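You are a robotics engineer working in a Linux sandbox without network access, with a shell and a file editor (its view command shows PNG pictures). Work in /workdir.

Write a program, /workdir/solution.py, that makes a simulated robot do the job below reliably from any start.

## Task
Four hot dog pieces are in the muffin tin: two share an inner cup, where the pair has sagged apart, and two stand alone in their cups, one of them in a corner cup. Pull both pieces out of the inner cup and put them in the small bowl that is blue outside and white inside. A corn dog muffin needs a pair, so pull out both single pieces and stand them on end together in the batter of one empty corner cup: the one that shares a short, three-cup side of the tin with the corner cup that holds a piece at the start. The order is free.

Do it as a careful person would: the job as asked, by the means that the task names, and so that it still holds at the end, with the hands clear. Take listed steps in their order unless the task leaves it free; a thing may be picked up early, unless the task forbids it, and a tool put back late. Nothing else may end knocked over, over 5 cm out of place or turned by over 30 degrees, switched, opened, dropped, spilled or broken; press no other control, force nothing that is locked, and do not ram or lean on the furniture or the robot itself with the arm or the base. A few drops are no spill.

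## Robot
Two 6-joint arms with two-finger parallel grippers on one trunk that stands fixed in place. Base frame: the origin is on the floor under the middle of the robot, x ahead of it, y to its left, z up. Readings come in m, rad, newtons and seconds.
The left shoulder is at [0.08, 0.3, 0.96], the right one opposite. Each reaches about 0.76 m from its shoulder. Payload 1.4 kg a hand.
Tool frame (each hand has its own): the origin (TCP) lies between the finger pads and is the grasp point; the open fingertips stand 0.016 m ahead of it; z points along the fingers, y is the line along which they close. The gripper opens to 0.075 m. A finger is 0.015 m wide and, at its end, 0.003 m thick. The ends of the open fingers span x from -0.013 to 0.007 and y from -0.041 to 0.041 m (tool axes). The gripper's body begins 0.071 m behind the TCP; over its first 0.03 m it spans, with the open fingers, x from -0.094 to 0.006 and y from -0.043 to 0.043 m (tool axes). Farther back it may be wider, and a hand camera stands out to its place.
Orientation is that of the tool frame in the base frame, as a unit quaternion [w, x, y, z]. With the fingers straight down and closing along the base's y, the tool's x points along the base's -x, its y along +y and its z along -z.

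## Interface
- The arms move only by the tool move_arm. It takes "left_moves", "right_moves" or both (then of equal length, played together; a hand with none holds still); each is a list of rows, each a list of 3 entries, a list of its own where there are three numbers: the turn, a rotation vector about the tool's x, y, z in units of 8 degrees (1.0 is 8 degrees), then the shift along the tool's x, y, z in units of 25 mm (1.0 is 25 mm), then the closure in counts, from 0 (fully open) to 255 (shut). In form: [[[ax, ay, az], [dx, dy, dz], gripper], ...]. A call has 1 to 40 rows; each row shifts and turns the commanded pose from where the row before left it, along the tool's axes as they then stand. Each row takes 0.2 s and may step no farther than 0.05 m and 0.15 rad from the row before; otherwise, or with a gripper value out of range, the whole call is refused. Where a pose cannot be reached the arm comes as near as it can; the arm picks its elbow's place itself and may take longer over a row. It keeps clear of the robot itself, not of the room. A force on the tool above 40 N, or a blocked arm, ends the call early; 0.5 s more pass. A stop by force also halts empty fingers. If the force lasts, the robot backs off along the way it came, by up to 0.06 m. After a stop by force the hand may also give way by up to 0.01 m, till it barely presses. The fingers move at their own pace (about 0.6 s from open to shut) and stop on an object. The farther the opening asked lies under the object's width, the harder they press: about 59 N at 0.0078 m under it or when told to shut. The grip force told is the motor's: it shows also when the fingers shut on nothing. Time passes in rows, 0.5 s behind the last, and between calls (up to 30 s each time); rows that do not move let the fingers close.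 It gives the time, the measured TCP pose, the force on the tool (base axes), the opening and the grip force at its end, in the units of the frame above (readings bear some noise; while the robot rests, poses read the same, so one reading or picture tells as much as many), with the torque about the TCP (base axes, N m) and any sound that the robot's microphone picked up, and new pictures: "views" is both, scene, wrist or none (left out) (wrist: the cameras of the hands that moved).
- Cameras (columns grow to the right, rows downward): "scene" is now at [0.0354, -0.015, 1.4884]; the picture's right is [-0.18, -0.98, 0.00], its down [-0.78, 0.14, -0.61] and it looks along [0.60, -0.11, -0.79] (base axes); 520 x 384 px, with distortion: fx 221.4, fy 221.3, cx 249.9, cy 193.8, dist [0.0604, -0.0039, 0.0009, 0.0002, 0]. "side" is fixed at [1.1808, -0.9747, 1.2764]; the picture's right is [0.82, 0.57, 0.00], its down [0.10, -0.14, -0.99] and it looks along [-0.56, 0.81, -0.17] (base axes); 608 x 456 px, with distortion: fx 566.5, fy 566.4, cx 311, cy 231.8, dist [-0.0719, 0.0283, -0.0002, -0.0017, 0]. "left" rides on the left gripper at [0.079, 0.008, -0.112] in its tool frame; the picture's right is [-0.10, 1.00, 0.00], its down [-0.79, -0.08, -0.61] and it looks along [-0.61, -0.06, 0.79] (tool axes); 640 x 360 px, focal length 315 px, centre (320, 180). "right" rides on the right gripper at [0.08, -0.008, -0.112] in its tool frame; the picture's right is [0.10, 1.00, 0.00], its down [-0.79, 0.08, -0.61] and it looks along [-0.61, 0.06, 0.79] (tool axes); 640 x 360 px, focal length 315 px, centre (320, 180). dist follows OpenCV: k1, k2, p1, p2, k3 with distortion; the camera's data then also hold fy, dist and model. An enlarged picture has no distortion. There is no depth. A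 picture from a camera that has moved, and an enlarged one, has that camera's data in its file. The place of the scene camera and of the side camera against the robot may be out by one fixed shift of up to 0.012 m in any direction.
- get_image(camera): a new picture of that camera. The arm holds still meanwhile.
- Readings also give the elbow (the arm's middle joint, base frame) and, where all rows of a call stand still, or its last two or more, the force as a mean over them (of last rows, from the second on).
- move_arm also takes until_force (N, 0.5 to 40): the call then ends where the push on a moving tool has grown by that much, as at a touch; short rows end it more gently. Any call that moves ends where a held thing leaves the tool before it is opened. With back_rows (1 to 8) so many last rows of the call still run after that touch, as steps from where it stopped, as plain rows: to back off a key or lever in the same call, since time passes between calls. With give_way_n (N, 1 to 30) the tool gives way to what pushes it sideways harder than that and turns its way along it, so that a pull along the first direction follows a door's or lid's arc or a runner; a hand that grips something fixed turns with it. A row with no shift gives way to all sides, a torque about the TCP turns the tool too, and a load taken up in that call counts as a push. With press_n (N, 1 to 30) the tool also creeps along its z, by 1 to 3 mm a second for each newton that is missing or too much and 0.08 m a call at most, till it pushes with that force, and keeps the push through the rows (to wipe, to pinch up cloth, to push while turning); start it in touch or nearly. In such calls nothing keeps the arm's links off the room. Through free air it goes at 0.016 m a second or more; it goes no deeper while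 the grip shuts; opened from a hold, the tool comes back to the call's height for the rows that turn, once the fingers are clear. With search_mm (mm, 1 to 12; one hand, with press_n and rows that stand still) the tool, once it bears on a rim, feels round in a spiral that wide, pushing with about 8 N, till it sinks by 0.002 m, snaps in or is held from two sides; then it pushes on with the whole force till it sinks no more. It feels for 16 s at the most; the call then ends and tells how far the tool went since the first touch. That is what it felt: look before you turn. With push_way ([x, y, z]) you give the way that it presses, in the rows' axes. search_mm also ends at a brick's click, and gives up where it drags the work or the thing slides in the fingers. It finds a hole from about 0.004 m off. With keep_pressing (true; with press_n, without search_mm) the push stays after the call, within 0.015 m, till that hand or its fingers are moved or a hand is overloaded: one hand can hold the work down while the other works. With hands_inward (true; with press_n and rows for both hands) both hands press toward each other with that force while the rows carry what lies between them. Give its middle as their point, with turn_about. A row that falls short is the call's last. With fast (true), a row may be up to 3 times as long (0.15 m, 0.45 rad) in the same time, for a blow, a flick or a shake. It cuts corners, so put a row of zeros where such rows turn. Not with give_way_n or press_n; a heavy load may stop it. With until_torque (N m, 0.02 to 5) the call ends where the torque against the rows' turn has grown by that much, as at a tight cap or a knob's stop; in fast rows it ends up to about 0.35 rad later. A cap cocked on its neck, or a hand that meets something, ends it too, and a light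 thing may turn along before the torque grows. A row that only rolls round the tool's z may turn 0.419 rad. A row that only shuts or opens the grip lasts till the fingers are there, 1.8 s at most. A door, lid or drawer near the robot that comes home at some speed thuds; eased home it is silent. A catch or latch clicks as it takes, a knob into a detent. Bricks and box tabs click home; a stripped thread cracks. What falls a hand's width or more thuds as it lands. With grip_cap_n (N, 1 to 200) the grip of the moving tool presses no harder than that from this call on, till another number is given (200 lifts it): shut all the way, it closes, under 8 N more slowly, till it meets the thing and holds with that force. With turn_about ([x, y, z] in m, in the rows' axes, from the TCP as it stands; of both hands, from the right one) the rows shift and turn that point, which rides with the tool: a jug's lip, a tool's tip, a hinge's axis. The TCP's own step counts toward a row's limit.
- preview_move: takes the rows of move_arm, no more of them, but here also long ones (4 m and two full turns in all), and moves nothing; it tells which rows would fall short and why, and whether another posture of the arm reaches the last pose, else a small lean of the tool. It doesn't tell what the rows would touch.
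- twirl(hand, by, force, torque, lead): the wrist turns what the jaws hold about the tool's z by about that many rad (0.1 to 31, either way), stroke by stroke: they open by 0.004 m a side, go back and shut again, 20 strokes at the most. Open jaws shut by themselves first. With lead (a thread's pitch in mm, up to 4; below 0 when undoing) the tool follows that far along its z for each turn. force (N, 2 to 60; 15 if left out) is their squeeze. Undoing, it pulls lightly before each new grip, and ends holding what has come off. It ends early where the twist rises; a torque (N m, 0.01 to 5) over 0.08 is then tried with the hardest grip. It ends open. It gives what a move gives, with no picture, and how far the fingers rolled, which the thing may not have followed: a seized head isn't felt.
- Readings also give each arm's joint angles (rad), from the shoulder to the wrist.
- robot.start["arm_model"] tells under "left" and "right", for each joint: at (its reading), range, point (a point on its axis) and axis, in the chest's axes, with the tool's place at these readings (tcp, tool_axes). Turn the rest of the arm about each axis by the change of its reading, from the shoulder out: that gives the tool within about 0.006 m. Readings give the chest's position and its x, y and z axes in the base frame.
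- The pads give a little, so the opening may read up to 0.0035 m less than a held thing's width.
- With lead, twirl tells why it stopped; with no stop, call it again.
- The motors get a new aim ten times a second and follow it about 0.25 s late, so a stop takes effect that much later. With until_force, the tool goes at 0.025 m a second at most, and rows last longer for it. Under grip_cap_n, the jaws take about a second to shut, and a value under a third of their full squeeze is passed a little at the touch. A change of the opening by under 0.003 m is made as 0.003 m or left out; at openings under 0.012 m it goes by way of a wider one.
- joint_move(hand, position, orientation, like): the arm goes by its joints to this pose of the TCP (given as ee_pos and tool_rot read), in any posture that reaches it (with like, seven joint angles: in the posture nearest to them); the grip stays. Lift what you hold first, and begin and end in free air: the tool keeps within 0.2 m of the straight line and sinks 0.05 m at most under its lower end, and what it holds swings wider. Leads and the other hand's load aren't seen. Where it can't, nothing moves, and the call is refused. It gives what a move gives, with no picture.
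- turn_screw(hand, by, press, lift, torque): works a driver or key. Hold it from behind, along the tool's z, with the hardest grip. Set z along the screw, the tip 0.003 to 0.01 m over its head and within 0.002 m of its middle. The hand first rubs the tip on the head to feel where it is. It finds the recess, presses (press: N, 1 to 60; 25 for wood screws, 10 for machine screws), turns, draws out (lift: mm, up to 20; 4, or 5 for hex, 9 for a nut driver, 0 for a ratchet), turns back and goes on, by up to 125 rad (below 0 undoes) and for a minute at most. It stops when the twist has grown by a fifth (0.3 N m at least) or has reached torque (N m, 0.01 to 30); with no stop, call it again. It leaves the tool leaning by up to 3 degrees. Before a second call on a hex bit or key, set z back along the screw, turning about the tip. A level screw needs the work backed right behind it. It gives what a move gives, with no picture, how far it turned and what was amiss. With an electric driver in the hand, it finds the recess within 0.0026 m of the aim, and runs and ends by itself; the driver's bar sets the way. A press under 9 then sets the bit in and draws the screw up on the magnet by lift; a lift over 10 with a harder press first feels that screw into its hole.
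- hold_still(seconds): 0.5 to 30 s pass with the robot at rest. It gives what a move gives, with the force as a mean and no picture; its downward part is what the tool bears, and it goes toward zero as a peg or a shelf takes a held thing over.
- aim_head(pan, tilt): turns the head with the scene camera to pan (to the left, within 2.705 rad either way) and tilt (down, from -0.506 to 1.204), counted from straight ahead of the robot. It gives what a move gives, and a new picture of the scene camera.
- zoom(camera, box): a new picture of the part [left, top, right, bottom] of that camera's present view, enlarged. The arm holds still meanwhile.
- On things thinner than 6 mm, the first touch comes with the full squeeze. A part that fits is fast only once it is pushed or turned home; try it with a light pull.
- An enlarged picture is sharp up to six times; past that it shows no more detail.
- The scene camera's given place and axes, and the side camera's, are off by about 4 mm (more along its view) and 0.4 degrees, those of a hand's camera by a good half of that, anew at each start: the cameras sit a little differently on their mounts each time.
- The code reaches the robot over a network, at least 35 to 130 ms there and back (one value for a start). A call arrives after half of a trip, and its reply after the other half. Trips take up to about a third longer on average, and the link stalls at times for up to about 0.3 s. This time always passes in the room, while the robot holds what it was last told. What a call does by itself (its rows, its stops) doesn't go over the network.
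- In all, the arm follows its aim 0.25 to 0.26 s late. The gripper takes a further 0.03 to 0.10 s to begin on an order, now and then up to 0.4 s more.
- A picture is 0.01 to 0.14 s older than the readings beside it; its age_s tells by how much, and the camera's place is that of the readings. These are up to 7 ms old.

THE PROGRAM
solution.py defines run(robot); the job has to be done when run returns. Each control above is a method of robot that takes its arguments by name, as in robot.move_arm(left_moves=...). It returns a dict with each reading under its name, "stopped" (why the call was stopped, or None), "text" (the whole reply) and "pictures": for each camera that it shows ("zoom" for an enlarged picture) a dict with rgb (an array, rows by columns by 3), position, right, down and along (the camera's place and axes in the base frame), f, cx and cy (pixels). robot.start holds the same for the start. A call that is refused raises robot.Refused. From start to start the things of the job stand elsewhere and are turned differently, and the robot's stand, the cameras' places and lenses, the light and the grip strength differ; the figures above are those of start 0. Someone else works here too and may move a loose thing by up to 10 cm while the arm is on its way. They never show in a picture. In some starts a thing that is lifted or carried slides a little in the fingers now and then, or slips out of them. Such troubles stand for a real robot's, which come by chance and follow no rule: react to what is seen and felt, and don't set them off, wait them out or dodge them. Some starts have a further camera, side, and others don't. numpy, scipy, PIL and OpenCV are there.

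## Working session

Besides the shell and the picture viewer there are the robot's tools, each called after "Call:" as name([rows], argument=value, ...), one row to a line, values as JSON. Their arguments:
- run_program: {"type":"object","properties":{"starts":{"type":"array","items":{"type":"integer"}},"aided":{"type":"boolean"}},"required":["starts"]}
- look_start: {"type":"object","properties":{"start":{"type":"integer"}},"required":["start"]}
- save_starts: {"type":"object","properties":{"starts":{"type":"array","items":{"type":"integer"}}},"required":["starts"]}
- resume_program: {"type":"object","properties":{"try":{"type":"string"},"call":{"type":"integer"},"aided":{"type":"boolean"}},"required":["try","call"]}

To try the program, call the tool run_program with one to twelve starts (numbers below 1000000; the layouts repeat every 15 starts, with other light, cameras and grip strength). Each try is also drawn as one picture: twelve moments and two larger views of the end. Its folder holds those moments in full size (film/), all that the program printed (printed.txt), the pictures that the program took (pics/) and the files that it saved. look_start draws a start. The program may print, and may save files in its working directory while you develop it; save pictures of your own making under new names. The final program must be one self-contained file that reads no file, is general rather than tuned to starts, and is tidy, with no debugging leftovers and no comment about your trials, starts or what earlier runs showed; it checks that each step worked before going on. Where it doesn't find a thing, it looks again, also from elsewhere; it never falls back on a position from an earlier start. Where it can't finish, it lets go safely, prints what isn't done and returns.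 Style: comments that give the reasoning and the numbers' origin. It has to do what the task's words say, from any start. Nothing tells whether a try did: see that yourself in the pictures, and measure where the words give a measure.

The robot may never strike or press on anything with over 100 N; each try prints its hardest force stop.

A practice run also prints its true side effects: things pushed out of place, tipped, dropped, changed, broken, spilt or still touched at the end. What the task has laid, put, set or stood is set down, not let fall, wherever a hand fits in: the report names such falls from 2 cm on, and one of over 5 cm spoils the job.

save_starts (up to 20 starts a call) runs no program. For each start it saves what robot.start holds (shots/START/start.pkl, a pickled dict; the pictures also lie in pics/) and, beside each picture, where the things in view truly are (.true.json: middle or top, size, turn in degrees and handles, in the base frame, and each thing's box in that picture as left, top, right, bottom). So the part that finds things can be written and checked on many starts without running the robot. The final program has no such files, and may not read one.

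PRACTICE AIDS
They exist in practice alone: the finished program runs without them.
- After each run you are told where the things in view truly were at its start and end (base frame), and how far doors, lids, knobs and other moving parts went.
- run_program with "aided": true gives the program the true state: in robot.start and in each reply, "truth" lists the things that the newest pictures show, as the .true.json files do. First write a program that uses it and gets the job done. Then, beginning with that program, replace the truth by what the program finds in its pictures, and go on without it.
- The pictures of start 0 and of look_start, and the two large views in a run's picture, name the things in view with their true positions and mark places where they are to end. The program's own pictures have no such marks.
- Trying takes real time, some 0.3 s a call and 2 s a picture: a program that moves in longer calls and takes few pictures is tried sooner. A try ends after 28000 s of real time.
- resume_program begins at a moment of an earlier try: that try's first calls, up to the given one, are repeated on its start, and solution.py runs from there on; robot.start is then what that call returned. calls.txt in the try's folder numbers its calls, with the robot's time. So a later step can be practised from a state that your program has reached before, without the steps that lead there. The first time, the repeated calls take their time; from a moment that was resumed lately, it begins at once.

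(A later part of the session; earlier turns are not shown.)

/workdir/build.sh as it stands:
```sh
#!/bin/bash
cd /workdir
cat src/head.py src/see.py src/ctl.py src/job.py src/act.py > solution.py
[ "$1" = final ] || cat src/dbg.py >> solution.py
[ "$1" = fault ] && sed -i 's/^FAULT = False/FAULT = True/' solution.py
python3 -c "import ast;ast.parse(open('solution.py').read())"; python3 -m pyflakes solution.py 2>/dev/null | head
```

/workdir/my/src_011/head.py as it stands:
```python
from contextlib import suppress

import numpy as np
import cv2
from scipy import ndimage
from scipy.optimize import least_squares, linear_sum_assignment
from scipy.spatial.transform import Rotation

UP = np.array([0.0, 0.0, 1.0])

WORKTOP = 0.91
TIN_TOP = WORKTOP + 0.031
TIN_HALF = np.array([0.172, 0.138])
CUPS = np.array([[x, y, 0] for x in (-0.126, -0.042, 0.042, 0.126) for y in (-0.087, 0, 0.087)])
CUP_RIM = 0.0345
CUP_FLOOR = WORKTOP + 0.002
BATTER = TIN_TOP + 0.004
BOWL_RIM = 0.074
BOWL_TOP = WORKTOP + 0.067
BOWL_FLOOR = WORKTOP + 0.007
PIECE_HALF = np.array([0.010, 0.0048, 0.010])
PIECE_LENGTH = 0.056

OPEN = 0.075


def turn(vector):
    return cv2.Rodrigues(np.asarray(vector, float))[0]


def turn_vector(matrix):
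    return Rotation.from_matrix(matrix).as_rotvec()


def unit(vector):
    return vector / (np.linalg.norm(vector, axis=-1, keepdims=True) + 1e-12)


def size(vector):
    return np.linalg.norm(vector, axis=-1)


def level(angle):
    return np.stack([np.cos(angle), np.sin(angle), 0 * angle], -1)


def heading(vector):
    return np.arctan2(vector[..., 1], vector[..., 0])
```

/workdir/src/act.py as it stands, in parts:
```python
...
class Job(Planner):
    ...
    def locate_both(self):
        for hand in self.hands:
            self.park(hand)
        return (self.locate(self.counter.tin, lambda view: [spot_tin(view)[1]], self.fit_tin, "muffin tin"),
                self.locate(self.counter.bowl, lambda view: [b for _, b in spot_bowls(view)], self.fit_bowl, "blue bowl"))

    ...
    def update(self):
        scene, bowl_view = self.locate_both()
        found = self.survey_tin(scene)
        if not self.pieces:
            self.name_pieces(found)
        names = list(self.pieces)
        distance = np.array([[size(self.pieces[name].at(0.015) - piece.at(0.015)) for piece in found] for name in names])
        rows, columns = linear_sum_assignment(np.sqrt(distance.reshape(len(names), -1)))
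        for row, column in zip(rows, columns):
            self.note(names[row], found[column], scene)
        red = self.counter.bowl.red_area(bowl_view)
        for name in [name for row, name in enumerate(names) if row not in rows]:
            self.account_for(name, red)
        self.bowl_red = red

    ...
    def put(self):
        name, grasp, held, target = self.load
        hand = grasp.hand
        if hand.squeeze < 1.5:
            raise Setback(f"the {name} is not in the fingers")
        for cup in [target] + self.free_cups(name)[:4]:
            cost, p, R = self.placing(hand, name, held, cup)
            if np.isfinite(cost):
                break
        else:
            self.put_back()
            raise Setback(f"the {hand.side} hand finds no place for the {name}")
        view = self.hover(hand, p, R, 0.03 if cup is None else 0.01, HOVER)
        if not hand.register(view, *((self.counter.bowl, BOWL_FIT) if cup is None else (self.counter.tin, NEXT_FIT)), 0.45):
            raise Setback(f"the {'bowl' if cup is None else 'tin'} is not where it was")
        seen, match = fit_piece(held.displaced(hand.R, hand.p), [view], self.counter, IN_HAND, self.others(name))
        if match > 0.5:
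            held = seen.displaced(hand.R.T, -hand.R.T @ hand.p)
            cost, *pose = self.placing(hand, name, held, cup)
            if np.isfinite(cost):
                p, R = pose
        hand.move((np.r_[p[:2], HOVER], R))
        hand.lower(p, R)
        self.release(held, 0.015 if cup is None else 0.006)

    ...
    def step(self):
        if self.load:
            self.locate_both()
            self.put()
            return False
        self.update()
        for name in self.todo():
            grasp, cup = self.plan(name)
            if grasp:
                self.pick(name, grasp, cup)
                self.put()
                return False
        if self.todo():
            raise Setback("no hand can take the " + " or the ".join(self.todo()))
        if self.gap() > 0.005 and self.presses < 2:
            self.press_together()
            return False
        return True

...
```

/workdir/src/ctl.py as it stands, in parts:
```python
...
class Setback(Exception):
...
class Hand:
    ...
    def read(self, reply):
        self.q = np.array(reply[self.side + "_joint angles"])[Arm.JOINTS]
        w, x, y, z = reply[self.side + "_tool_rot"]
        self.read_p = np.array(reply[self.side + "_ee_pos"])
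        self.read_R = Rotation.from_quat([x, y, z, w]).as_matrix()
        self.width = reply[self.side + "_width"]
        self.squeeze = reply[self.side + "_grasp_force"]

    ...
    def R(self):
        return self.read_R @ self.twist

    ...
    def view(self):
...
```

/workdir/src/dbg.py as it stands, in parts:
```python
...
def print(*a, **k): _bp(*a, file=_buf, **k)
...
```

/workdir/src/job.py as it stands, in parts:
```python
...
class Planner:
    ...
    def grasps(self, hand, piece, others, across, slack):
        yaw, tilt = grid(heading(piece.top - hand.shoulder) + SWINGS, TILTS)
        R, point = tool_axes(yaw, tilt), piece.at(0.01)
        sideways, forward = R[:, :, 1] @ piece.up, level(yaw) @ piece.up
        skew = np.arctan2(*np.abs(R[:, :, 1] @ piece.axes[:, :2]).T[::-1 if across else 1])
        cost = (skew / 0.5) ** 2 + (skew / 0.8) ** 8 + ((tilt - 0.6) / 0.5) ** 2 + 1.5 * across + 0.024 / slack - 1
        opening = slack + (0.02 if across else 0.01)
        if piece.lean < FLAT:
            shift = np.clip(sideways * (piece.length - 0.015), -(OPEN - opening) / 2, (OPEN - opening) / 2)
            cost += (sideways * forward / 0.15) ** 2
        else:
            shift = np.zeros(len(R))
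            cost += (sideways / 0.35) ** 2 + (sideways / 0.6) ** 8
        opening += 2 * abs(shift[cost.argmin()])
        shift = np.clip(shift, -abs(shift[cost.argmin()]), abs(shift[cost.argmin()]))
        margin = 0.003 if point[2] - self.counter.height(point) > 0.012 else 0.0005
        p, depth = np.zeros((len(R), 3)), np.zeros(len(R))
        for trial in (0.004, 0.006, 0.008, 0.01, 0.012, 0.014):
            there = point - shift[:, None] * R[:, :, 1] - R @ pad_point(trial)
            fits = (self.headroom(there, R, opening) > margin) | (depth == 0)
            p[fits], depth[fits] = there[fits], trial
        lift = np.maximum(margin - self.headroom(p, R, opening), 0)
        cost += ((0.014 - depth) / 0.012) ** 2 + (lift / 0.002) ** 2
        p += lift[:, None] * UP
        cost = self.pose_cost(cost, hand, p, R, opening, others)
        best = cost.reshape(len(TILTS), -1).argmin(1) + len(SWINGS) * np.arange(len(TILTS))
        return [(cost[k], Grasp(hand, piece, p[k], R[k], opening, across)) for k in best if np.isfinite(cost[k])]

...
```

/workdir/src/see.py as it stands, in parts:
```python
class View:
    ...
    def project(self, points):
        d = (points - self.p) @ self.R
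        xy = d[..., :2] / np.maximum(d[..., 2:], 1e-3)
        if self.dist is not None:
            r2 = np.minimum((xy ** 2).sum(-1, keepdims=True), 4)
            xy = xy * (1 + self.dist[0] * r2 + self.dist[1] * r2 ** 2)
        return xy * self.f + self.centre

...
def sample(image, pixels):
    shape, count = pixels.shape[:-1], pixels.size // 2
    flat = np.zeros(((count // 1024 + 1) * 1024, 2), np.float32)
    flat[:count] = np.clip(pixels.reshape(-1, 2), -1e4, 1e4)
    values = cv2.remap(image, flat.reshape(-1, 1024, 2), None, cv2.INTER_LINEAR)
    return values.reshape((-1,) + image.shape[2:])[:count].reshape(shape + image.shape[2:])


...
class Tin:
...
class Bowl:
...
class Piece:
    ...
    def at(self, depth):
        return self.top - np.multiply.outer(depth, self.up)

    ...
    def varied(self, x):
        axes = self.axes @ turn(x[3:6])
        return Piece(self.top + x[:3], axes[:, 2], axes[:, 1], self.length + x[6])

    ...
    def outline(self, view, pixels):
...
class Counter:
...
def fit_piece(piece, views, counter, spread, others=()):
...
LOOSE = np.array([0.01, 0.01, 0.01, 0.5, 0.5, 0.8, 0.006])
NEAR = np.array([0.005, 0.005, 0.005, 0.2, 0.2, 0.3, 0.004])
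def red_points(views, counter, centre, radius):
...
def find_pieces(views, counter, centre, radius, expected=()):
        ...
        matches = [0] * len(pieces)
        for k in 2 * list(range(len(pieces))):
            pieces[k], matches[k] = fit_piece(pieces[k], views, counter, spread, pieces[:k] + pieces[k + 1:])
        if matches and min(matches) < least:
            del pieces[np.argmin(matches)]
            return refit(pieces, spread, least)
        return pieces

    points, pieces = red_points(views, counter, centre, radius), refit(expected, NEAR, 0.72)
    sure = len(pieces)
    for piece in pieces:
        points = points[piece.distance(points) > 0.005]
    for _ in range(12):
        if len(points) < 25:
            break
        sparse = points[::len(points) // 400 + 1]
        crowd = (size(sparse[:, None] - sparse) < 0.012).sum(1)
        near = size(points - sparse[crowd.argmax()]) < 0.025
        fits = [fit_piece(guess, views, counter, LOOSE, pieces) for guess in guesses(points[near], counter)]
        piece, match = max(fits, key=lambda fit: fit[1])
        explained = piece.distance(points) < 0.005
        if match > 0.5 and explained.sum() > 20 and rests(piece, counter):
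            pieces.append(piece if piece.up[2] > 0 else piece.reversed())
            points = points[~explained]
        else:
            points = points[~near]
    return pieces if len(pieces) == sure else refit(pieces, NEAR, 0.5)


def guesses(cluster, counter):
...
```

```bash
cd /workdir; cat runs/017_start1/log.txt | cut -c1-170
```

```text
      > A [-36 9 943] y 8.0 t 6 [0.913, 0.973]
      > cer [518 -202 944] y -136.0 t 0 [0.91, 0.978]
      > B [-46 -27 942] y 174.0 t 45 [0.92, 0.963]
      > C [-117 99 941] y 0.0 t 5 [0.913, 0.968]
      > D [-33 101 945] y -14.0 t 10 [0.913, 0.978]
      > muf [598 150 925] y 0.0 t 0 [0.91, 0.941]
 survey 1 #18 t=28 found 4
  bowl [528 -194] red 0 in 0
      A mid[-35 8 942] lean 10>-144 f95 L60 e2 dt4
      B mid[-44 -26 941] lean 42>-101 f98 L50 e2 dt-3
      C mid[-115 97 940] lean 7>137 f86 L56 e3 dt2
      D mid[-32 98 943] lean 11>109 f25 L62 e4 dt1
PICK #18 left A -> None [-41 9 962] 8/50 open 41 
   reg l Tin True q0.62 d[1 7 -5] r[4.8 1.5 1.4] shift [3 6 15]
   fit close 0.87 moved [0 2 0] mid[-34 10 942] lean 10>-140 f94 L60
   at#26 [-40 10 962] 8/50 err [-1 1 -2] q4 1.53
     jaws #28 8.1 -> 8.8 F 4.0
   grip w 8.8 F 3.6
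      > A [-37 12 974] y 8.0 t 5 [0.944, 1.003]
      > A [-38 12 1031] y 8.0 t 5 [1.001, 1.061]
PUT #31 w 8.8 F 4.2
      > A [-136 -95 1029] y 1.0 t 4 [0.999, 1.058]
   reg l Tin True q0.61 d[2 5 3] r[ 0.8 -0.3  0.5] shift [0 1 12]
   fit hand 0.90 moved [0 0 -0] mid[-139 -94 1027] lean 1>46 f91 L60
      > A [-125 -89 1029] y 2.0 t 4 [0.999, 1.058]
      > A [-125 -87 973] y 1.0 t 3 [0.944, 1.003]
      > A [-125 -87 958] y 2.0 t 3 [0.928, 0.987]
      > A [-124 -88 952] y 2.0 t 3 [0.923, 0.982]
      > A [-124 -88 945] y 2.0 t 3 [0.916, 0.975]
      > A [-124 -88 942] y 2.0 t 3 [0.913, 0.972]
   at#39 [-129 -87 960] 2/41 err [-0 -1 0] q4 1.50
 survey 2 #52 t=88 found 4
  bowl [527 -194] red 0 in 0
      A mid[-127 -88 944] lean 13>-21 f90 L60 e2 dt9
      B mid[-44 -26 941] lean 42>-101 f97 L50 e3 dt-3
      C mid[-114 98 939] lean 8>158 f87 L56 e3 dt3
      D mid[-30 99 942] lean 11>123 f41 L62 e5 dt1
PICK #52 right A -> None [-126 -86 965] 4/40 open 43 
   reg r Tin True q0.58 d[3 -1 1] r[ 1.  -0.6  0.1] shift [6 6 -1]
   fit close 0.85 moved [-0 0 -0] mid[-127 -88 943] lean 13>-18 f90 L60
   at#60 [-126 -85 965] 4/40 err [-1 0 0] q4 0.88
      > A [-125 -84 943] y 2.0 t 11 [0.913, 0.973]
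      > A [-126 -82 943] y 4.0 t 4 [0.914, 0.973]
     jaws #62 8.1 -> 8.8 F 3.3
   grip w 8.8 F 3.1
      > A [-126 -83 970] y 4.0 t 4 [0.941, 1.0]
      > A [-122 -78 1030] y 5.0 t 3 [1.001, 1.059]
PUT #65 w 8.8 F 3.4
      > A [-113 -345 1029] y -32.0 t 16 [0.998, 1.059]
   reg r Bowl True q0.91 d[-3 -0 1] r[-0.5 -0.2 -0. ] shift [8 7 -2]
   fit hand 0.88 moved [0 -1 1] mid[-113 -349 1027] lean 8>151 f58 L60
      > A [-73 -337 1029] y -32.0 t 17 [0.999, 1.06]
      > A [-70 -337 978] y -32.0 t 17 [0.948, 1.009]
      > A [-71 -338 967] y -32.0 t 17 [0.936, 0.998]
      > A [-71 -339 961] y -32.0 t 17 [0.93, 0.991]
      > A [-71 -339 955] y -32.0 t 17 [0.924, 0.985]
   at#74 [-76 -337 970] -32/60 err [1 -1 1] q4 1.74
      > A [-61 -342 947] y -23.0 t 1 [0.918, 0.976]
 survey 3 #87 t=146 found 3
  bowl [528 -194] red 392 in 1
      B mid[-44 -26 942] lean 41>-103 f99 L50 e2 dt-4
      C mid[-115 98 940] lean 7>152 f88 L56 e3 dt2
      D mid[-32 99 943] lean 9>113 f27 L62 e3 dt-1
PICK #87 right B -> None [-48 -43 959] 78/60 open 51 across
   reg r Tin True q0.55 d[4 -3 -3] r[ 0.6 -0.2  1.6] shift [8 9 -0]
   fit close 0.88 moved [-0 0 0] mid[-44 -26 942] lean 41>-103 f100 L50
   at#96 [-48 -43 959] 78/60 err [0 0 0] q4 0.87
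     jaws #101 17.8 -> 18.7 F 3.2
   grip w 18.7 F 3.6
      > B [-45 -26 971] y 176.0 t 45 [0.949, 0.992]
      > B [-43 -26 1031] y 174.0 t 47 [1.009, 1.052]
PUT #104 w 18.7 F 2.8
      > B [-115 -349 1024] y 77.0 t 24 [0.998, 1.049]
   !! call 105 stopped in row 17 (right hand): the held thing left the tool; the comm
Setback: stopped in row 17 (right hand): the held thing left the tool; the commanded pose is now the measured one
      > B [-285 -582 1051] y 84.0 t 24 [1.025, 1.076]
PUT #109 w 16.9 F 12.8
      > B [-116 -361 1028] y 92.0 t 24 [1.002, 1.053]
   reg r Bowl True q0.80 d[-3 3 -1] r[ 0.4 -0.7  0. ] shift [12 6 0]
   fit hand 0.84 moved [1 -0 1] mid[-112 -363 1029] lean 20>160 f163 L49
      > B [-91 -365 1027] y 92.0 t 25 [1.001, 1.053]
      > B [-91 -365 975] y 92.0 t 25 [0.949, 1.0]
      > B [-92 -366 959] y 92.0 t 25 [0.933, 0.984]
      > B [-91 -366 951] y 92.0 t 25 [0.926, 0.977]
      > B [-89 -366 946] y 92.0 t 25 [0.921, 0.972]
      > B [-89 -365 942] y 92.0 t 25 [0.917, 0.968]
   at#117 [-96 -365 965] -17/40 err [1 1 -1] q4 1.69
      > B [-89 -363 923] y 71.0 t 90 [0.918, 0.927]
 survey 4 #130 t=217 found 2
  bowl [528 -194] red 716 in 2
      C mid[-115 96 940] lean 9>134 f89 L56 e4 dt4
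      D mid[-32 98 943] lean 10>119 f8 L62 e4 dt-0
PICK #130 left C -> 0 [-120 93 961] 2/38 open 43 
   reg l Tin True q0.69 d[-2 8 -4] r[4.8 2.8 0.4] shift [4 8 13]
   fit close 0.89 moved [1 3 -1] mid[-114 99 939] lean 9>140 f87 L56
   at#137 [-119 96 961] 2/38 err [-1 -1 -0] q4 1.74
      > C [-116 95 940] y 0.0 t 9 [0.912, 0.968]
      > C [-116 93 941] y 2.0 t 1 [0.913, 0.968]
     jaws #139 8.1 -> 8.8 F 4.4
   grip w 8.8 F 4.7
      > C [-116 93 971] y 2.0 t 1 [0.943, 0.998]
      > C [-117 93 1028] y 2.0 t 1 [1.0, 1.055]
PUT #142 w 8.8 F 4.6
      > C [-142 -89 1024] y 1.0 t 6 [0.996, 1.053]
   reg l Tin True q0.67 d[0 9 3] r[ 1.6 -0.7 -0.3] shift [4 -0 9]
   fit hand 0.89 moved [-1 -0 -1] mid[-142 -90 1023] lean 2>45 f91 L56
      > C [-132 -80 1028] y 1.0 t 4 [1.0, 1.056]
      > C [-129 -80 970] y 1.0 t 4 [0.942, 0.998]
      > C [-129 -79 958] y 1.0 t 4 [0.93, 0.986]
      > C [-129 -79 951] y 1.0 t 4 [0.923, 0.979]
      > C [-128 -78 942] y 1.0 t 4 [0.915, 0.97]
   at#149 [-129 -77 961] 2/32 err [-1 -1 1] q4 1.30
 survey 5 #162 t=269 found 2
  bowl [528 -194] red 716 in 2
      C mid[-130 -79 944] lean 11>-16 f87 L56 e2 dt6
      D mid[-31 99 942] lean 10>121 f38 L62 e4 dt0
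PICK #162 left D -> 0 [-35 103 964] -49/35 open 37 
   reg l Tin True q0.80 d[1 -2 2] r[-0.5  0.   0.6] shift [4 13 6]
   fit close 0.79 moved [-1 -1 1] mid[-32 98 943] lean 10>120 f37 L62
   at#170 [-37 102 964] -49/35 err [-2 -2 1] q4 0.91
      > D [-37 98 945] y -38.0 t 11 [0.912, 0.978]
     jaws #172 8.1 -> 8.8 F 3.3
     jaws #175 7.8 -> 8.6 F 5.0
   grip w 8.6 F 4.9
      > D [-43 98 969] y -49.0 t 9 [0.936, 1.001]
      > D [-46 96 1038] y -64.0 t 18 [1.004, 1.071]
PUT #178 w 8.6 F 5.2
      > D [-146 -120 1025] y -7.0 t 5 [0.994, 1.057]
      > D [-148 -118 1014] y -6.0 t 5 [0.982, 1.046]
   reg l Tin True q0.69 d[1 12 -0] r[ 5.3  0.4 -0.5] shift [3 1 8]
   fit hand 0.91 moved [-2 -1 -1] mid[-145 -120 1011] lean 6>65 f83 L63
      > D [-137 -104 1028] y -4.0 t 3 [0.996, 1.06]
      > D [-141 -99 971] y -6.0 t 9 [0.938, 1.003]
      > D [-136 -102 970] y -6.0 t 8 [0.938, 1.003]
      > D [-135 -100 962] y -6.0 t 9 [0.93, 0.995]
      > D [-134 -100 952] y -6.0 t 9 [0.919, 0.984]
      > D [-133 -99 948] y -5.0 t 8 [0.915, 0.98]
   at#187 [-130 -99 970] -6/26 err [0 -0 -1] q4 1.01
 survey 6 #200 t=332 found 2
  bowl [527 -194] red 718 in 2
      C mid[-130 -79 943] lean 12>-27 f101 L56 e1 dt7
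      D mid[-134 -102 950] lean 9>-3 f77 L62 e3 dt1
   gap 10.9
PRESS #200
   reg l Tin True q0.66 d[1 4 -0] r[ 3.7 -0.2  0.5] shift [3 -1 11]
   at#209 [-132 -91 962] -7/35 err [-1 -0 -0] q4 1.40
      > C [-129 -84 942] y -4.0 t 12 [0.914, 0.971]
      > C [-130 -86 943] y -6.0 t 7 [0.914, 0.971]
      > D [-133 -96 948] y -6.0 t 9 [0.916, 0.981]
 survey 7 #225 t=373 found 2
  bowl [528 -194] red 717 in 2
      C mid[-131 -86 943] lean 11>-31 f106 L56 e3 dt4
      D mid[-134 -100 949] lean 12>-3 f77 L62 e3 dt3
   gap 1.1
END calls 225 t 372.9 cpu 45 C[-129 -84 942] t7 D[-133 -97 948] t9
```

View /workdir/runs/017_start0/film.png

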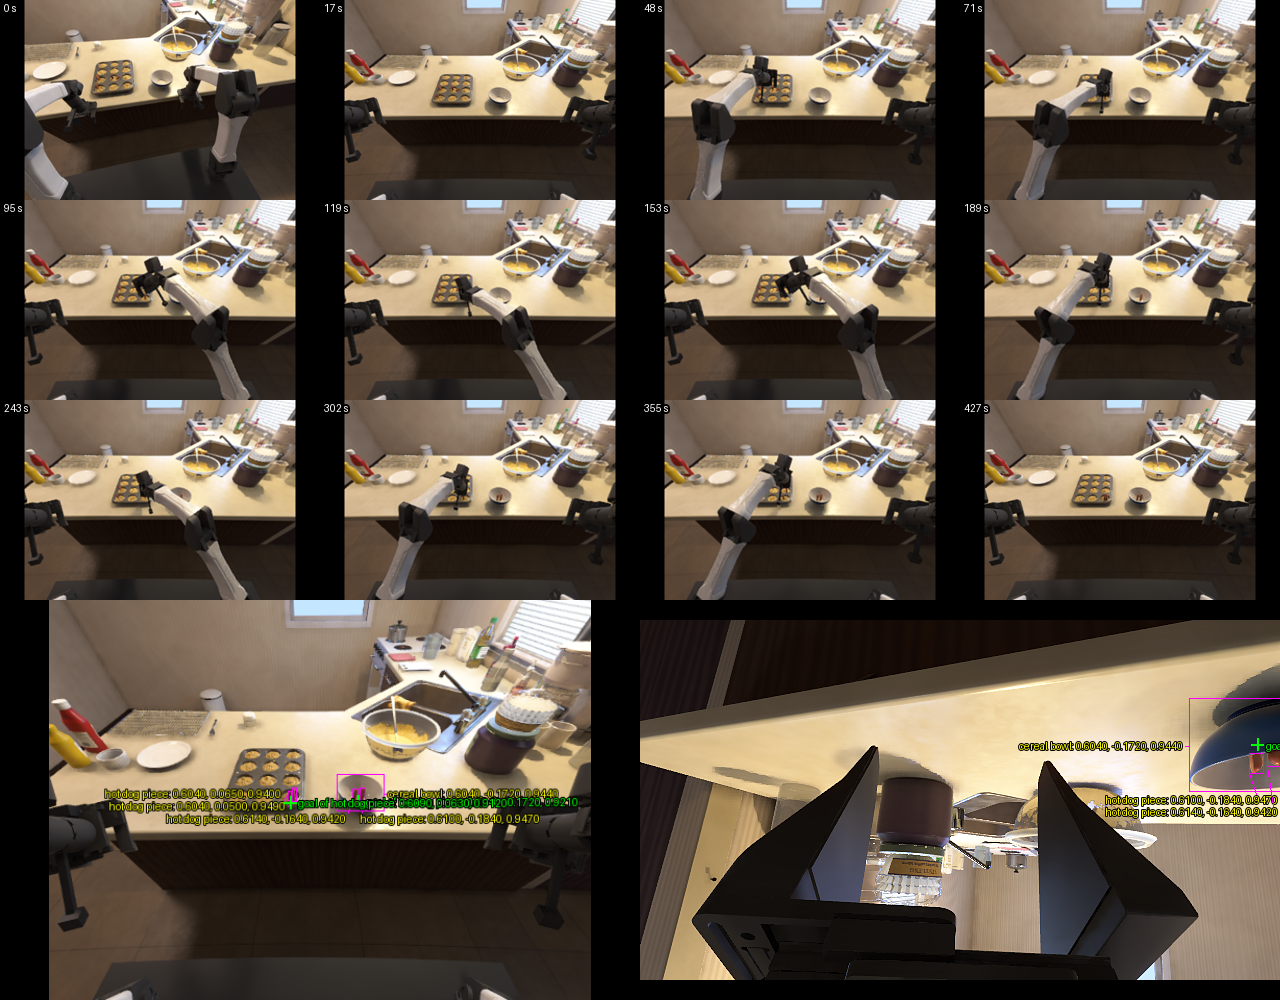

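```bash
cd /workdir && for s in 0 3 10 12 14; do echo "== $s"; grep -E "PICK|grip|EST|!!|low|Setback|gap|PRESS|jaws.*F (1[0-9]|[2-9][0-9])" runs/017_start$s/log.txt | cut -c1-120 | tr '\n' '|' | sed 's/  */ /g'; echo; grep -E "^      [ABCD] mid" runs/017_start$s/log.txt | head -4; done
```

```text
== 0
PICK #20 left A -> 0 [-40 10 962] -5/52 open 41 | grip w 8.6 F 4.8|PICK #57 right A -> None [-128 -92 963] 11/58 open 36 | grip w 8.6 F 4.4|PICK #92 left B -> 0 [-51 -15 961] -9/50 open 75 | grip w 8.6 F 4.2|PICK #133 right B -> None [-132 -94 959] 11/58 open 42 | grip w 8.6 F 3.1|PICK #165 left C -> 0 [-121 96 960] -5/50 open 39 | grip w 8.6 F 6.8|PICK #200 left D -> 0 [-35 105 965] -34/58 open 38 | grip w 8.6 F 4.4| gap 13.9|PRESS #237| gap 3.1|
      A mid[-36 8 941] lean 7>-137 f93 L59 e2 dt1
      B mid[-45 -26 942] lean 43>-105 f94 L50 e2 dt-2
      C mid[-115 97 939] lean 8>136 f88 L55 e3 dt3
      D mid[-30 99 943] lean 13>145 f77 L64 e4 dt3
== 3
 low Bowl call 12 q0.21 d[12 1 1] r[0. 0. 0.]|PICK #19 left A -> None [-40 10 963] 4/43 open 43 | grip w 8.8 F 4.9|PICK #55 right B -> None [-53 -17 958] 7/48 open 75 | !! call 69 stopped in row 1 (right hand): the held thing left the tool; the comma| grip w 8.4 F 3.4|PICK #94 left C -> 0 [-121 97 961] -4/43 open 39 | grip w 8.8 F 4.8|PICK #130 left D -> 0 [-37 101 965] -16/50 open 38 | grip w 8.8 F 4.3| gap 12.6|PRESS #165| gap 2.4|
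      A mid[-34 8 942] lean 11>-143 f94 L60 e3 dt5
      B mid[-43 -28 941] lean 39>-108 f98 L50 e4 dt-6
      C mid[-115 98 940] lean 6>158 f88 L55 e3 dt1
      D mid[-30 99 943] lean 14>152 f75 L64 e4 dt4
== 10
PICK #20 right A -> None [-41 9 962] 9/50 open 43 | grip w 8.8 F 4.9| low Bowl call 34 q0.29 d[7 6 -4] r[ 0.4 -0.1 0. ]|PICK #55 right B -> None [-50 -15 958] -2/48 open 75 | grip w 8.6 F 5.0|PICK #94 right C -> 0 [-121 98 960] 13/48 open 36 | grip w 8.7 F 3.6|PICK #130 left D -> 2 [-38 101 966] -16/50 open 39 | grip w 8.7 F 4.6|PICK #167 right D -> 0 [-131 85 973] 12/45 open 37 | grip w 8.7 F 3.8| gap 15.4|PRESS #201| gap 0.9|
      A mid[-34 8 941] lean 10>-141 f95 L60 e3 dt4
      B mid[-43 -27 941] lean 41>-107 f93 L50 e3 dt-4
      C mid[-115 100 939] lean 8>-152 f101 L55 e3 dt3
      D mid[-31 100 943] lean 12>153 f74 L64 e3 dt2
== 12
PICK #20 right A -> None [-41 9 963] 5/48 open 41 | grip w 8.8 F 4.3|PICK #58 right B -> None [-50 -15 959] -7/45 open 75 | !! call 71 stopped in row 1 (right hand): the held thing left the tool; the comma| jaws #72 8.1 -> 7.5 F 32.5| grip w 8.5 F 3.9| low Bowl call 88 q0.47 d[-8 3 7] r[-0.2 0.5 0. ]|PICK #106 right C -> 0 [-121 99 962] 9/40 open 35 | grip w 8.7 F 4.1|PICK #141 right D -> 0 [-36 98 966] 20/52 open 41 | jaws #151 8.1 -> 7.8 F 33.2| grip w 8.7 F 6.0| gap 13.3|PRESS #179| gap 0.5|
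      A mid[-35 8 942] lean 10>-149 f97 L61 e2 dt4
      B mid[-43 -27 941] lean 39>-114 f92 L50 e3 dt-6
      C mid[-113 101 939] lean 12>-159 f99 L56 e5 dt7
      D mid[-30 100 943] lean 11>133 f51 L62 e4 dt1
== 14
PICK #20 right A -> None [-41 5 962] 30/52 open 43 | grip w 8.7 F 3.5|PICK #69 right B -> None [-49 -41 956] 72/58 open 47 across| grip w 17.7 F 7.2|PICK #112 left C -> 0 [-121 96 961] -5/38 open 39 | grip w 8.7 F 3.6|PICK #145 left D -> 0 [-38 103 966] -18/48 open 34 | grip w 8.7 F 3.9| gap 12.6|PRESS #179| gap 1.0|
      A mid[-35 8 942] lean 10>-144 f91 L60 e2 dt4
      B mid[-44 -27 942] lean 41>-105 f93 L50 e2 dt-4
      C mid[-115 98 940] lean 9>166 f86 L56 e3 dt4
      D mid[-30 100 943] lean 14>156 f75 L64 e4 dt4
```

```bash
cd /workdir && cat > e7.py <<'EOF'
exec(''.join(open('src/%s.py'%n).read() for n in('head','see')))
import pickle,sys,glob,time
np.set_printoptions(suppress=True,precision=3,linewidth=200)
def load(f):
    d=pickle.load(open(f,'rb'));vs=[]
    for v in d['views']:
        w=View(v);w.free=v['free'].astype(np.float32);vs.append(w)
    return d,vs,Counter(Tin(*d['tin']),Bowl(d['bowl'])),[Piece(*e) for e in d['expected']]
def txt(p,c): return 'mid%s lean %.0f>%.0f f%.0f L%.0f'%(np.round((p.middle-c.tin.centre*[1,1,0])*1e3).astype(int),np.degrees(p.lean),np.degrees(heading(p.up)),np.degrees(heading(p.face))%180,p.length*1e3)
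def crop(v,at,ps,half=.045,n=240):
    c=v.project(at);h=half*v.f/size(at-v.p)
    px=np.stack(np.meshgrid(np.linspace(c[0]-h,c[0]+h,n),np.linspace(c[1]-h,c[1]+h,n)),-1)
    im=sample(v.rgb,px).clip(0,255).astype(np.uint8);red=(sample(v.red*v.free,px)*255).astype(np.uint8);im2=np.dstack([red]*3)
    for p in ps:
        m=(p.outline(v,px.reshape(-1,2))[0]<1).reshape(n,n).astype(np.uint8)
        cs=cv2.findContours(m,cv2.RETR_LIST,cv2.CHAIN_APPROX_NONE)[0];cv2.drawContours(im2,cs,-1,(0,255,0),1)
    o=np.vstack([im,im2])
    return o if v.R[2,1]<0 else np.vstack([im[::-1,::-1],im2[::-1,::-1]])
if __name__=='__main__':
    d,vs,c,ex=load(sys.argv[1]);ps=find_pieces(vs,c,d['centre'],d['radius'],ex)
    for p in ps: print(txt(p,c))
    print({k:(np.round(v[0]*1e3),v[1],v[2]) for k,v in d['truth'].items() if len(k)==1})
    ats=[d['truth'][k][0]+c.tin.centre*[1,1,0] for k in sys.argv[2]]
    half=float(sys.argv[3]) if len(sys.argv)>3 else .045
    cv2.imwrite('my/o.png',np.hstack([crop(v,at,ps,half) for at in ats for v in vs])[...,::-1])
EOF
python3 e7.py runs/017_start1/sv01.pkl DC
```

```text
mid[-115   97  940] lean 7>137 f86 L56
mid[-32  99 946] lean 11>109 f25 L56
mid[-35   7 944] lean 10>-144 f95 L56
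mid[-44 -24 939] lean 42>-101 f98 L56
{'A': (array([-36.,   9., 943.]), 8.0, 6), 'B': (array([-46., -27., 942.]), 174.0, 45), 'C': (array([-117.,   99.,  941.]), 0.0, 5), 'D': (array([-33., 101., 945.]), -14.0, 10)}
```

View /workdir/my/o.png

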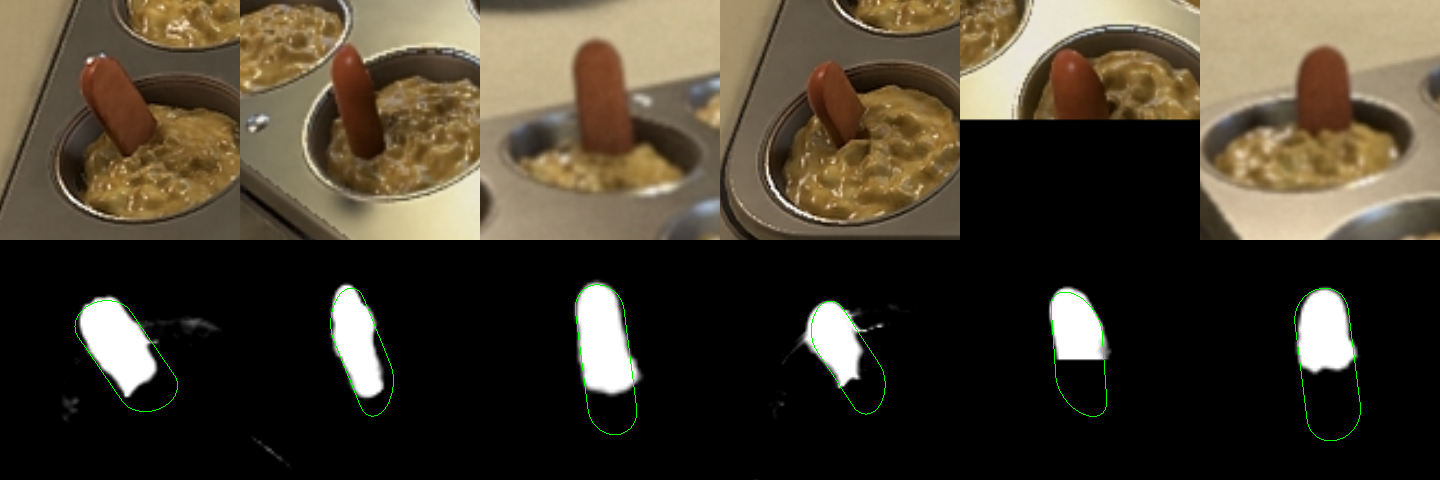

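```bash
cd /workdir && cat > e8.py <<'EOF'
exec(open('e7.py').read().split("if __name__")[0])
LEN=dict(A=.058,B=.049,C=.055,D=.063)
data=[load(f) for f in sorted(glob.glob('runs/017_start*/sv0[1246].pkl'))]
base=[find_pieces(vs,c,d['centre'],d['radius'],ex) for d,vs,c,ex in data]
def ev(tag):
    rows=[]
    for (d,vs,c,ex),ps in zip(data,base):
        ps=list(ps)
        for k in 2*list(range(len(ps))):
            ps[k],m=fit_piece(ps[k],vs,c,np.array([.005,.005,.005,.2,.2,.8,.004]),ps[:k]+ps[k+1:])
        for k,p in enumerate(ps):
            m=fit_piece(p,vs,c,NEAR,ps[:k]+ps[k+1:])[1]
            n=min('ABCD',key=lambda n:size(d['truth'][n][0]+c.tin.centre*[1,1,0]-p.middle));t=d['truth'][n]
            rows.append(['ABCD'.index(n),(np.degrees(heading(p.face))-t[1])%180-90,np.degrees(p.lean)-t[2],m,(p.top[2]-t[3][1])*1e3])
    r=np.array(rows);print(tag,'face rms',[round(np.sqrt(np.mean(r[r[:,0]==k,1]**2))) for k in range(4)],'max %.0f'%np.abs(r[:,1]).max(),'lean',[round(np.mean(r[r[:,0]==k,2]),1) for k in range(4)],'match %.3f min %.2f'%(r[:,3].mean(),r[:,3].min()),'top %.1f'%r[:,4].mean(),flush=True)
for h in ((.01,.0048),(.0105,.0055),(.011,.0055),(.011,.006),(.0115,.006)):
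    PIECE_HALF[:2]=h;ev(h)
EOF
OMP_NUM_THREADS=1 python3 e8.py
```

```text
(0.01, 0.0048) face rms [4, 10, 9, 21] max 69 lean [np.float64(4.5), np.float64(-3.1), np.float64(3.5), np.float64(2.3)] match 0.887 min 0.77 top -2.1
(0.0105, 0.0055) face rms [3, 4, 10, 18] max 71 lean [np.float64(4.8), np.float64(-3.1), np.float64(3.2), np.float64(2.3)] match 0.888 min 0.82 top -2.6
(0.011, 0.0055) face rms [2, 3, 11, 19] max 73 lean [np.float64(5.1), np.float64(-3.0), np.float64(3.3), np.float64(2.5)] match 0.881 min 0.82 top -2.8
(0.011, 0.006) face rms [3, 3, 11, 19] max 74 lean [np.float64(4.9), np.float64(-3.0), np.float64(3.0), np.float64(2.3)] match 0.877 min 0.82 top -3.1
(0.0115, 0.006) face rms [3, 4, 12, 19] max 77 lean [np.float64(5.1), np.float64(-2.6), np.float64(3.1), np.float64(2.4)] match 0.868 min 0.80 top -3.3
```

```bash
cd /workdir && cat > e8.py <<'EOF'
exec(open('e7.py').read().split("if __name__")[0])
Q=[2]
def outline(self, view, pixels):
    ends = self.at(np.array([PIECE_HALF[2], self.length - PIECE_HALF[2]]))
    top, foot, *spokes = view.project(np.r_[ends, ends[0] + (self.axes * PIECE_HALF).T])
    spokes = np.array(spokes) - top
    n = unit((foot - top)[::-1] * [1, -1]); w = spokes @ n
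    spokes += np.outer(w, n) * (np.linalg.norm(w, Q[0]) / (size(w) + 1e-9) - 1)
    scale = np.linalg.cholesky(np.linalg.inv(spokes.T @ spokes + 0.01 * np.eye(2)))
    u, line = (pixels - top) @ scale, (foot - top) @ scale
    share = np.clip(u @ line / (line @ line + 1e-9), 0, 1)
    return size(u - share[:, None] * line), ends[0] + share[:, None] * (ends[1] - ends[0])
Piece.outline=outline
data=[load(f) for f in sorted(glob.glob('runs/017_start*/sv0[1246].pkl'))]
base=[find_pieces(vs,c,d['centre'],d['radius'],ex) for d,vs,c,ex in data]
def ev(tag):
    rows=[]
    for (d,vs,c,ex),ps in zip(data,base):
        for k,p in enumerate(ps):
            p,m=max((fit_piece(Piece(p.top,p.up,level(np.array(a)),p.length),vs,c,LOOSE,ps[:k]+ps[k+1:]) for a in (.5,1.6,2.7)),key=lambda f:f[1])
            n=min('ABCD',key=lambda n:size(d['truth'][n][0]+c.tin.centre*[1,1,0]-p.middle));t=d['truth'][n]
            rows.append(['ABCD'.index(n),(np.degrees(heading(p.face))-t[1])%180-90,np.degrees(p.lean)-t[2],m,(p.top[2]-t[3][1])*1e3])
    r=np.array(rows);print(tag,'face rms',[round(np.sqrt(np.mean(r[r[:,0]==k,1]**2))) for k in range(4)],'worst',np.sort(np.abs(r[:,1]))[-5:].round(),'lean',np.array([np.mean(r[r[:,0]==k,2]) for k in range(4)]).round(1),'match %.3f min %.2f'%(r[:,3].mean(),r[:,3].min()),'top %.1f'%r[:,4].mean(),flush=True)
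for h in eval(sys.argv[1]):
    PIECE_HALF[:2]=h[:2];Q[0]=h[2];ev(h)
EOF
export OMP_NUM_THREADS=1; python3 e8.py "[(.01,.0048,2),(.01,.0045,1.5),(.01,.0045,1.2)]" > my/a.txt & python3 e8.py "[(.0095,.0045,1.2),(.0105,.005,1.6),(.01,.004,1.05)]"; wait; cat my/a.txt
```

```text
(0.0095, 0.0045, 1.2) face rms [3, 8, 23, 13] worst [21. 23. 56. 65. 77.] lean [ 4.7 -2.8  3.8  2.2] match 0.887 min 0.82 top -2.5
(0.0105, 0.005, 1.6) face rms [3, 6, 11, 4] worst [13. 13. 14. 24. 37.] lean [ 5.3 -2.6  3.5  2.6] match 0.886 min 0.83 top -2.7
(0.01, 0.004, 1.05) face rms [4, 4, 28, 11] worst [29. 32. 63. 68. 84.] lean [ 5.7 -0.6  5.4  2.8] match 0.869 min 0.82 top -2.8
(0.01, 0.0048, 2) face rms [4, 14, 13, 6] worst [19. 20. 23. 26. 49.] lean [ 4.6 -3.   3.4  2.6] match 0.889 min 0.83 top -2.2
(0.01, 0.0045, 1.5) face rms [4, 9, 14, 3] worst [14. 15. 15. 24. 59.] lean [ 4.9 -3.4  3.6  2.8] match 0.890 min 0.81 top -2.3
(0.01, 0.0045, 1.2) face rms [3, 5, 23, 5] worst [18. 18. 25. 66. 76.] lean [ 5.4 -1.5  4.5  2.6] match 0.878 min 0.82 top -2.7
```

```bash
cd /workdir && export OMP_NUM_THREADS=1; python3 e8.py "[(.0105,.0055,2),(.0105,.0052,1.8)]" > my/a.txt & python3 e8.py "[(.011,.0058,2),(.0108,.0052,1.6)]"; wait; cat my/a.txt
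```

```text
(0.011, 0.0058, 2) face rms [2, 4, 14, 6] worst [14. 18. 25. 27. 48.] lean [ 5.  -3.   3.1  2.6] match 0.881 min 0.84 top -3.0
(0.0108, 0.0052, 1.6) face rms [3, 4, 20, 5] worst [16. 25. 38. 39. 72.] lean [ 5.5 -1.6  3.9  2.5] match 0.880 min 0.83 top -3.0
(0.0105, 0.0055, 2) face rms [3, 8, 13, 5] worst [12. 13. 13. 30. 46.] lean [ 4.8 -3.2  3.2  2.5] match 0.890 min 0.83 top -2.7
(0.0105, 0.0052, 1.8) face rms [2, 6, 12, 4] worst [11. 13. 13. 24. 41.] lean [ 5.1 -2.8  3.3  2.6] match 0.889 min 0.83 top -2.6
```

```bash
cd /workdir && python3 - <<'EOF'
import re
def sub(f,a,b):
    s=open(f).read(); assert s.count(a)==1,(f,a,s.count(a)); open(f,'w').write(s.replace(a,b))
sub('src/see.py',"ends[0] + (self.axes * PIECE_HALF).T]","ends[0] + (self.axes * (PIECE_HALF + FRINGE)).T]")
sub('src/head.py',"PIECE_LENGTH = 0.056\n","PIECE_LENGTH = 0.056\nFRINGE = np.array([0.0005, 0.0007, 0])\n")
sub('src/see.py',"""        fits = [fit_piece(guess, views, counter, LOOSE, pieces) for guess in guesses(points[near], counter)]
        piece, match = max(fits, key=lambda fit: fit[1])
""","""        piece, _ = best_fit(guesses(points[near], counter))
        piece, match = best_fit(piece.varied(np.array([0, 0, 0, 0, 0, spin, 0])) for spin in (0, 1.05, -1.05))
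""")
sub('src/see.py',"""    points, pieces = red_points(""","""    def best_fit(guesses):
        return max((fit_piece(guess, views, counter, LOOSE, pieces) for guess in guesses), key=lambda fit: fit[1])

    points, pieces = red_points(""")
sub('src/job.py',"1.5 * across","4 * across")
sub('src/act.py',"""            raise Setback(f"the {'bowl' if cup is None else 'tin'} is not where it was")
""","""            self.locate_both()
            raise Setback(f"the {'bowl' if cup is None else 'tin'} is not where it was")
""")
sub('src/act.py',"""        if self.load:
            self.locate_both()
            self.put()
""","""        if self.load:
            self.put()
""")
EOF
python3 e7.py runs/017_start1/sv01.pkl DC; python3 e7.py runs/017_start12/sv01.pkl DC; ./build.sh fault
```

```text
mid[-115   97  939] lean 8>128 f88 L56
mid[-31 100 946] lean 14>155 f79 L56
mid[-35   8 943] lean 10>-145 f99 L56
mid[-44 -24 939] lean 42>-102 f92 L56
{'A': (array([-36.,   9., 943.]), 8.0, 6), 'B': (array([-46., -27., 942.]), 174.0, 45), 'C': (array([-117.,   99.,  941.]), 0.0, 5), 'D': (array([-33., 101., 945.]), -14.0, 10)}
mid[-30 101 946] lean 12>148 f75 L56
mid[-35   8 944] lean 10>-149 f96 L56
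mid[-113  101  938] lean 12>-158 f97 L56
mid[-42 -25 938] lean 38>-117 f84 L56
{'A': (array([-36.,   9., 943.]), 8.0, 6), 'B': (array([-46., -27., 942.]), 174.0, 45), 'C': (array([-117.,   99.,  941.]), 0.0, 5), 'D': (array([-33., 101., 945.]), -14.0, 10)}
```

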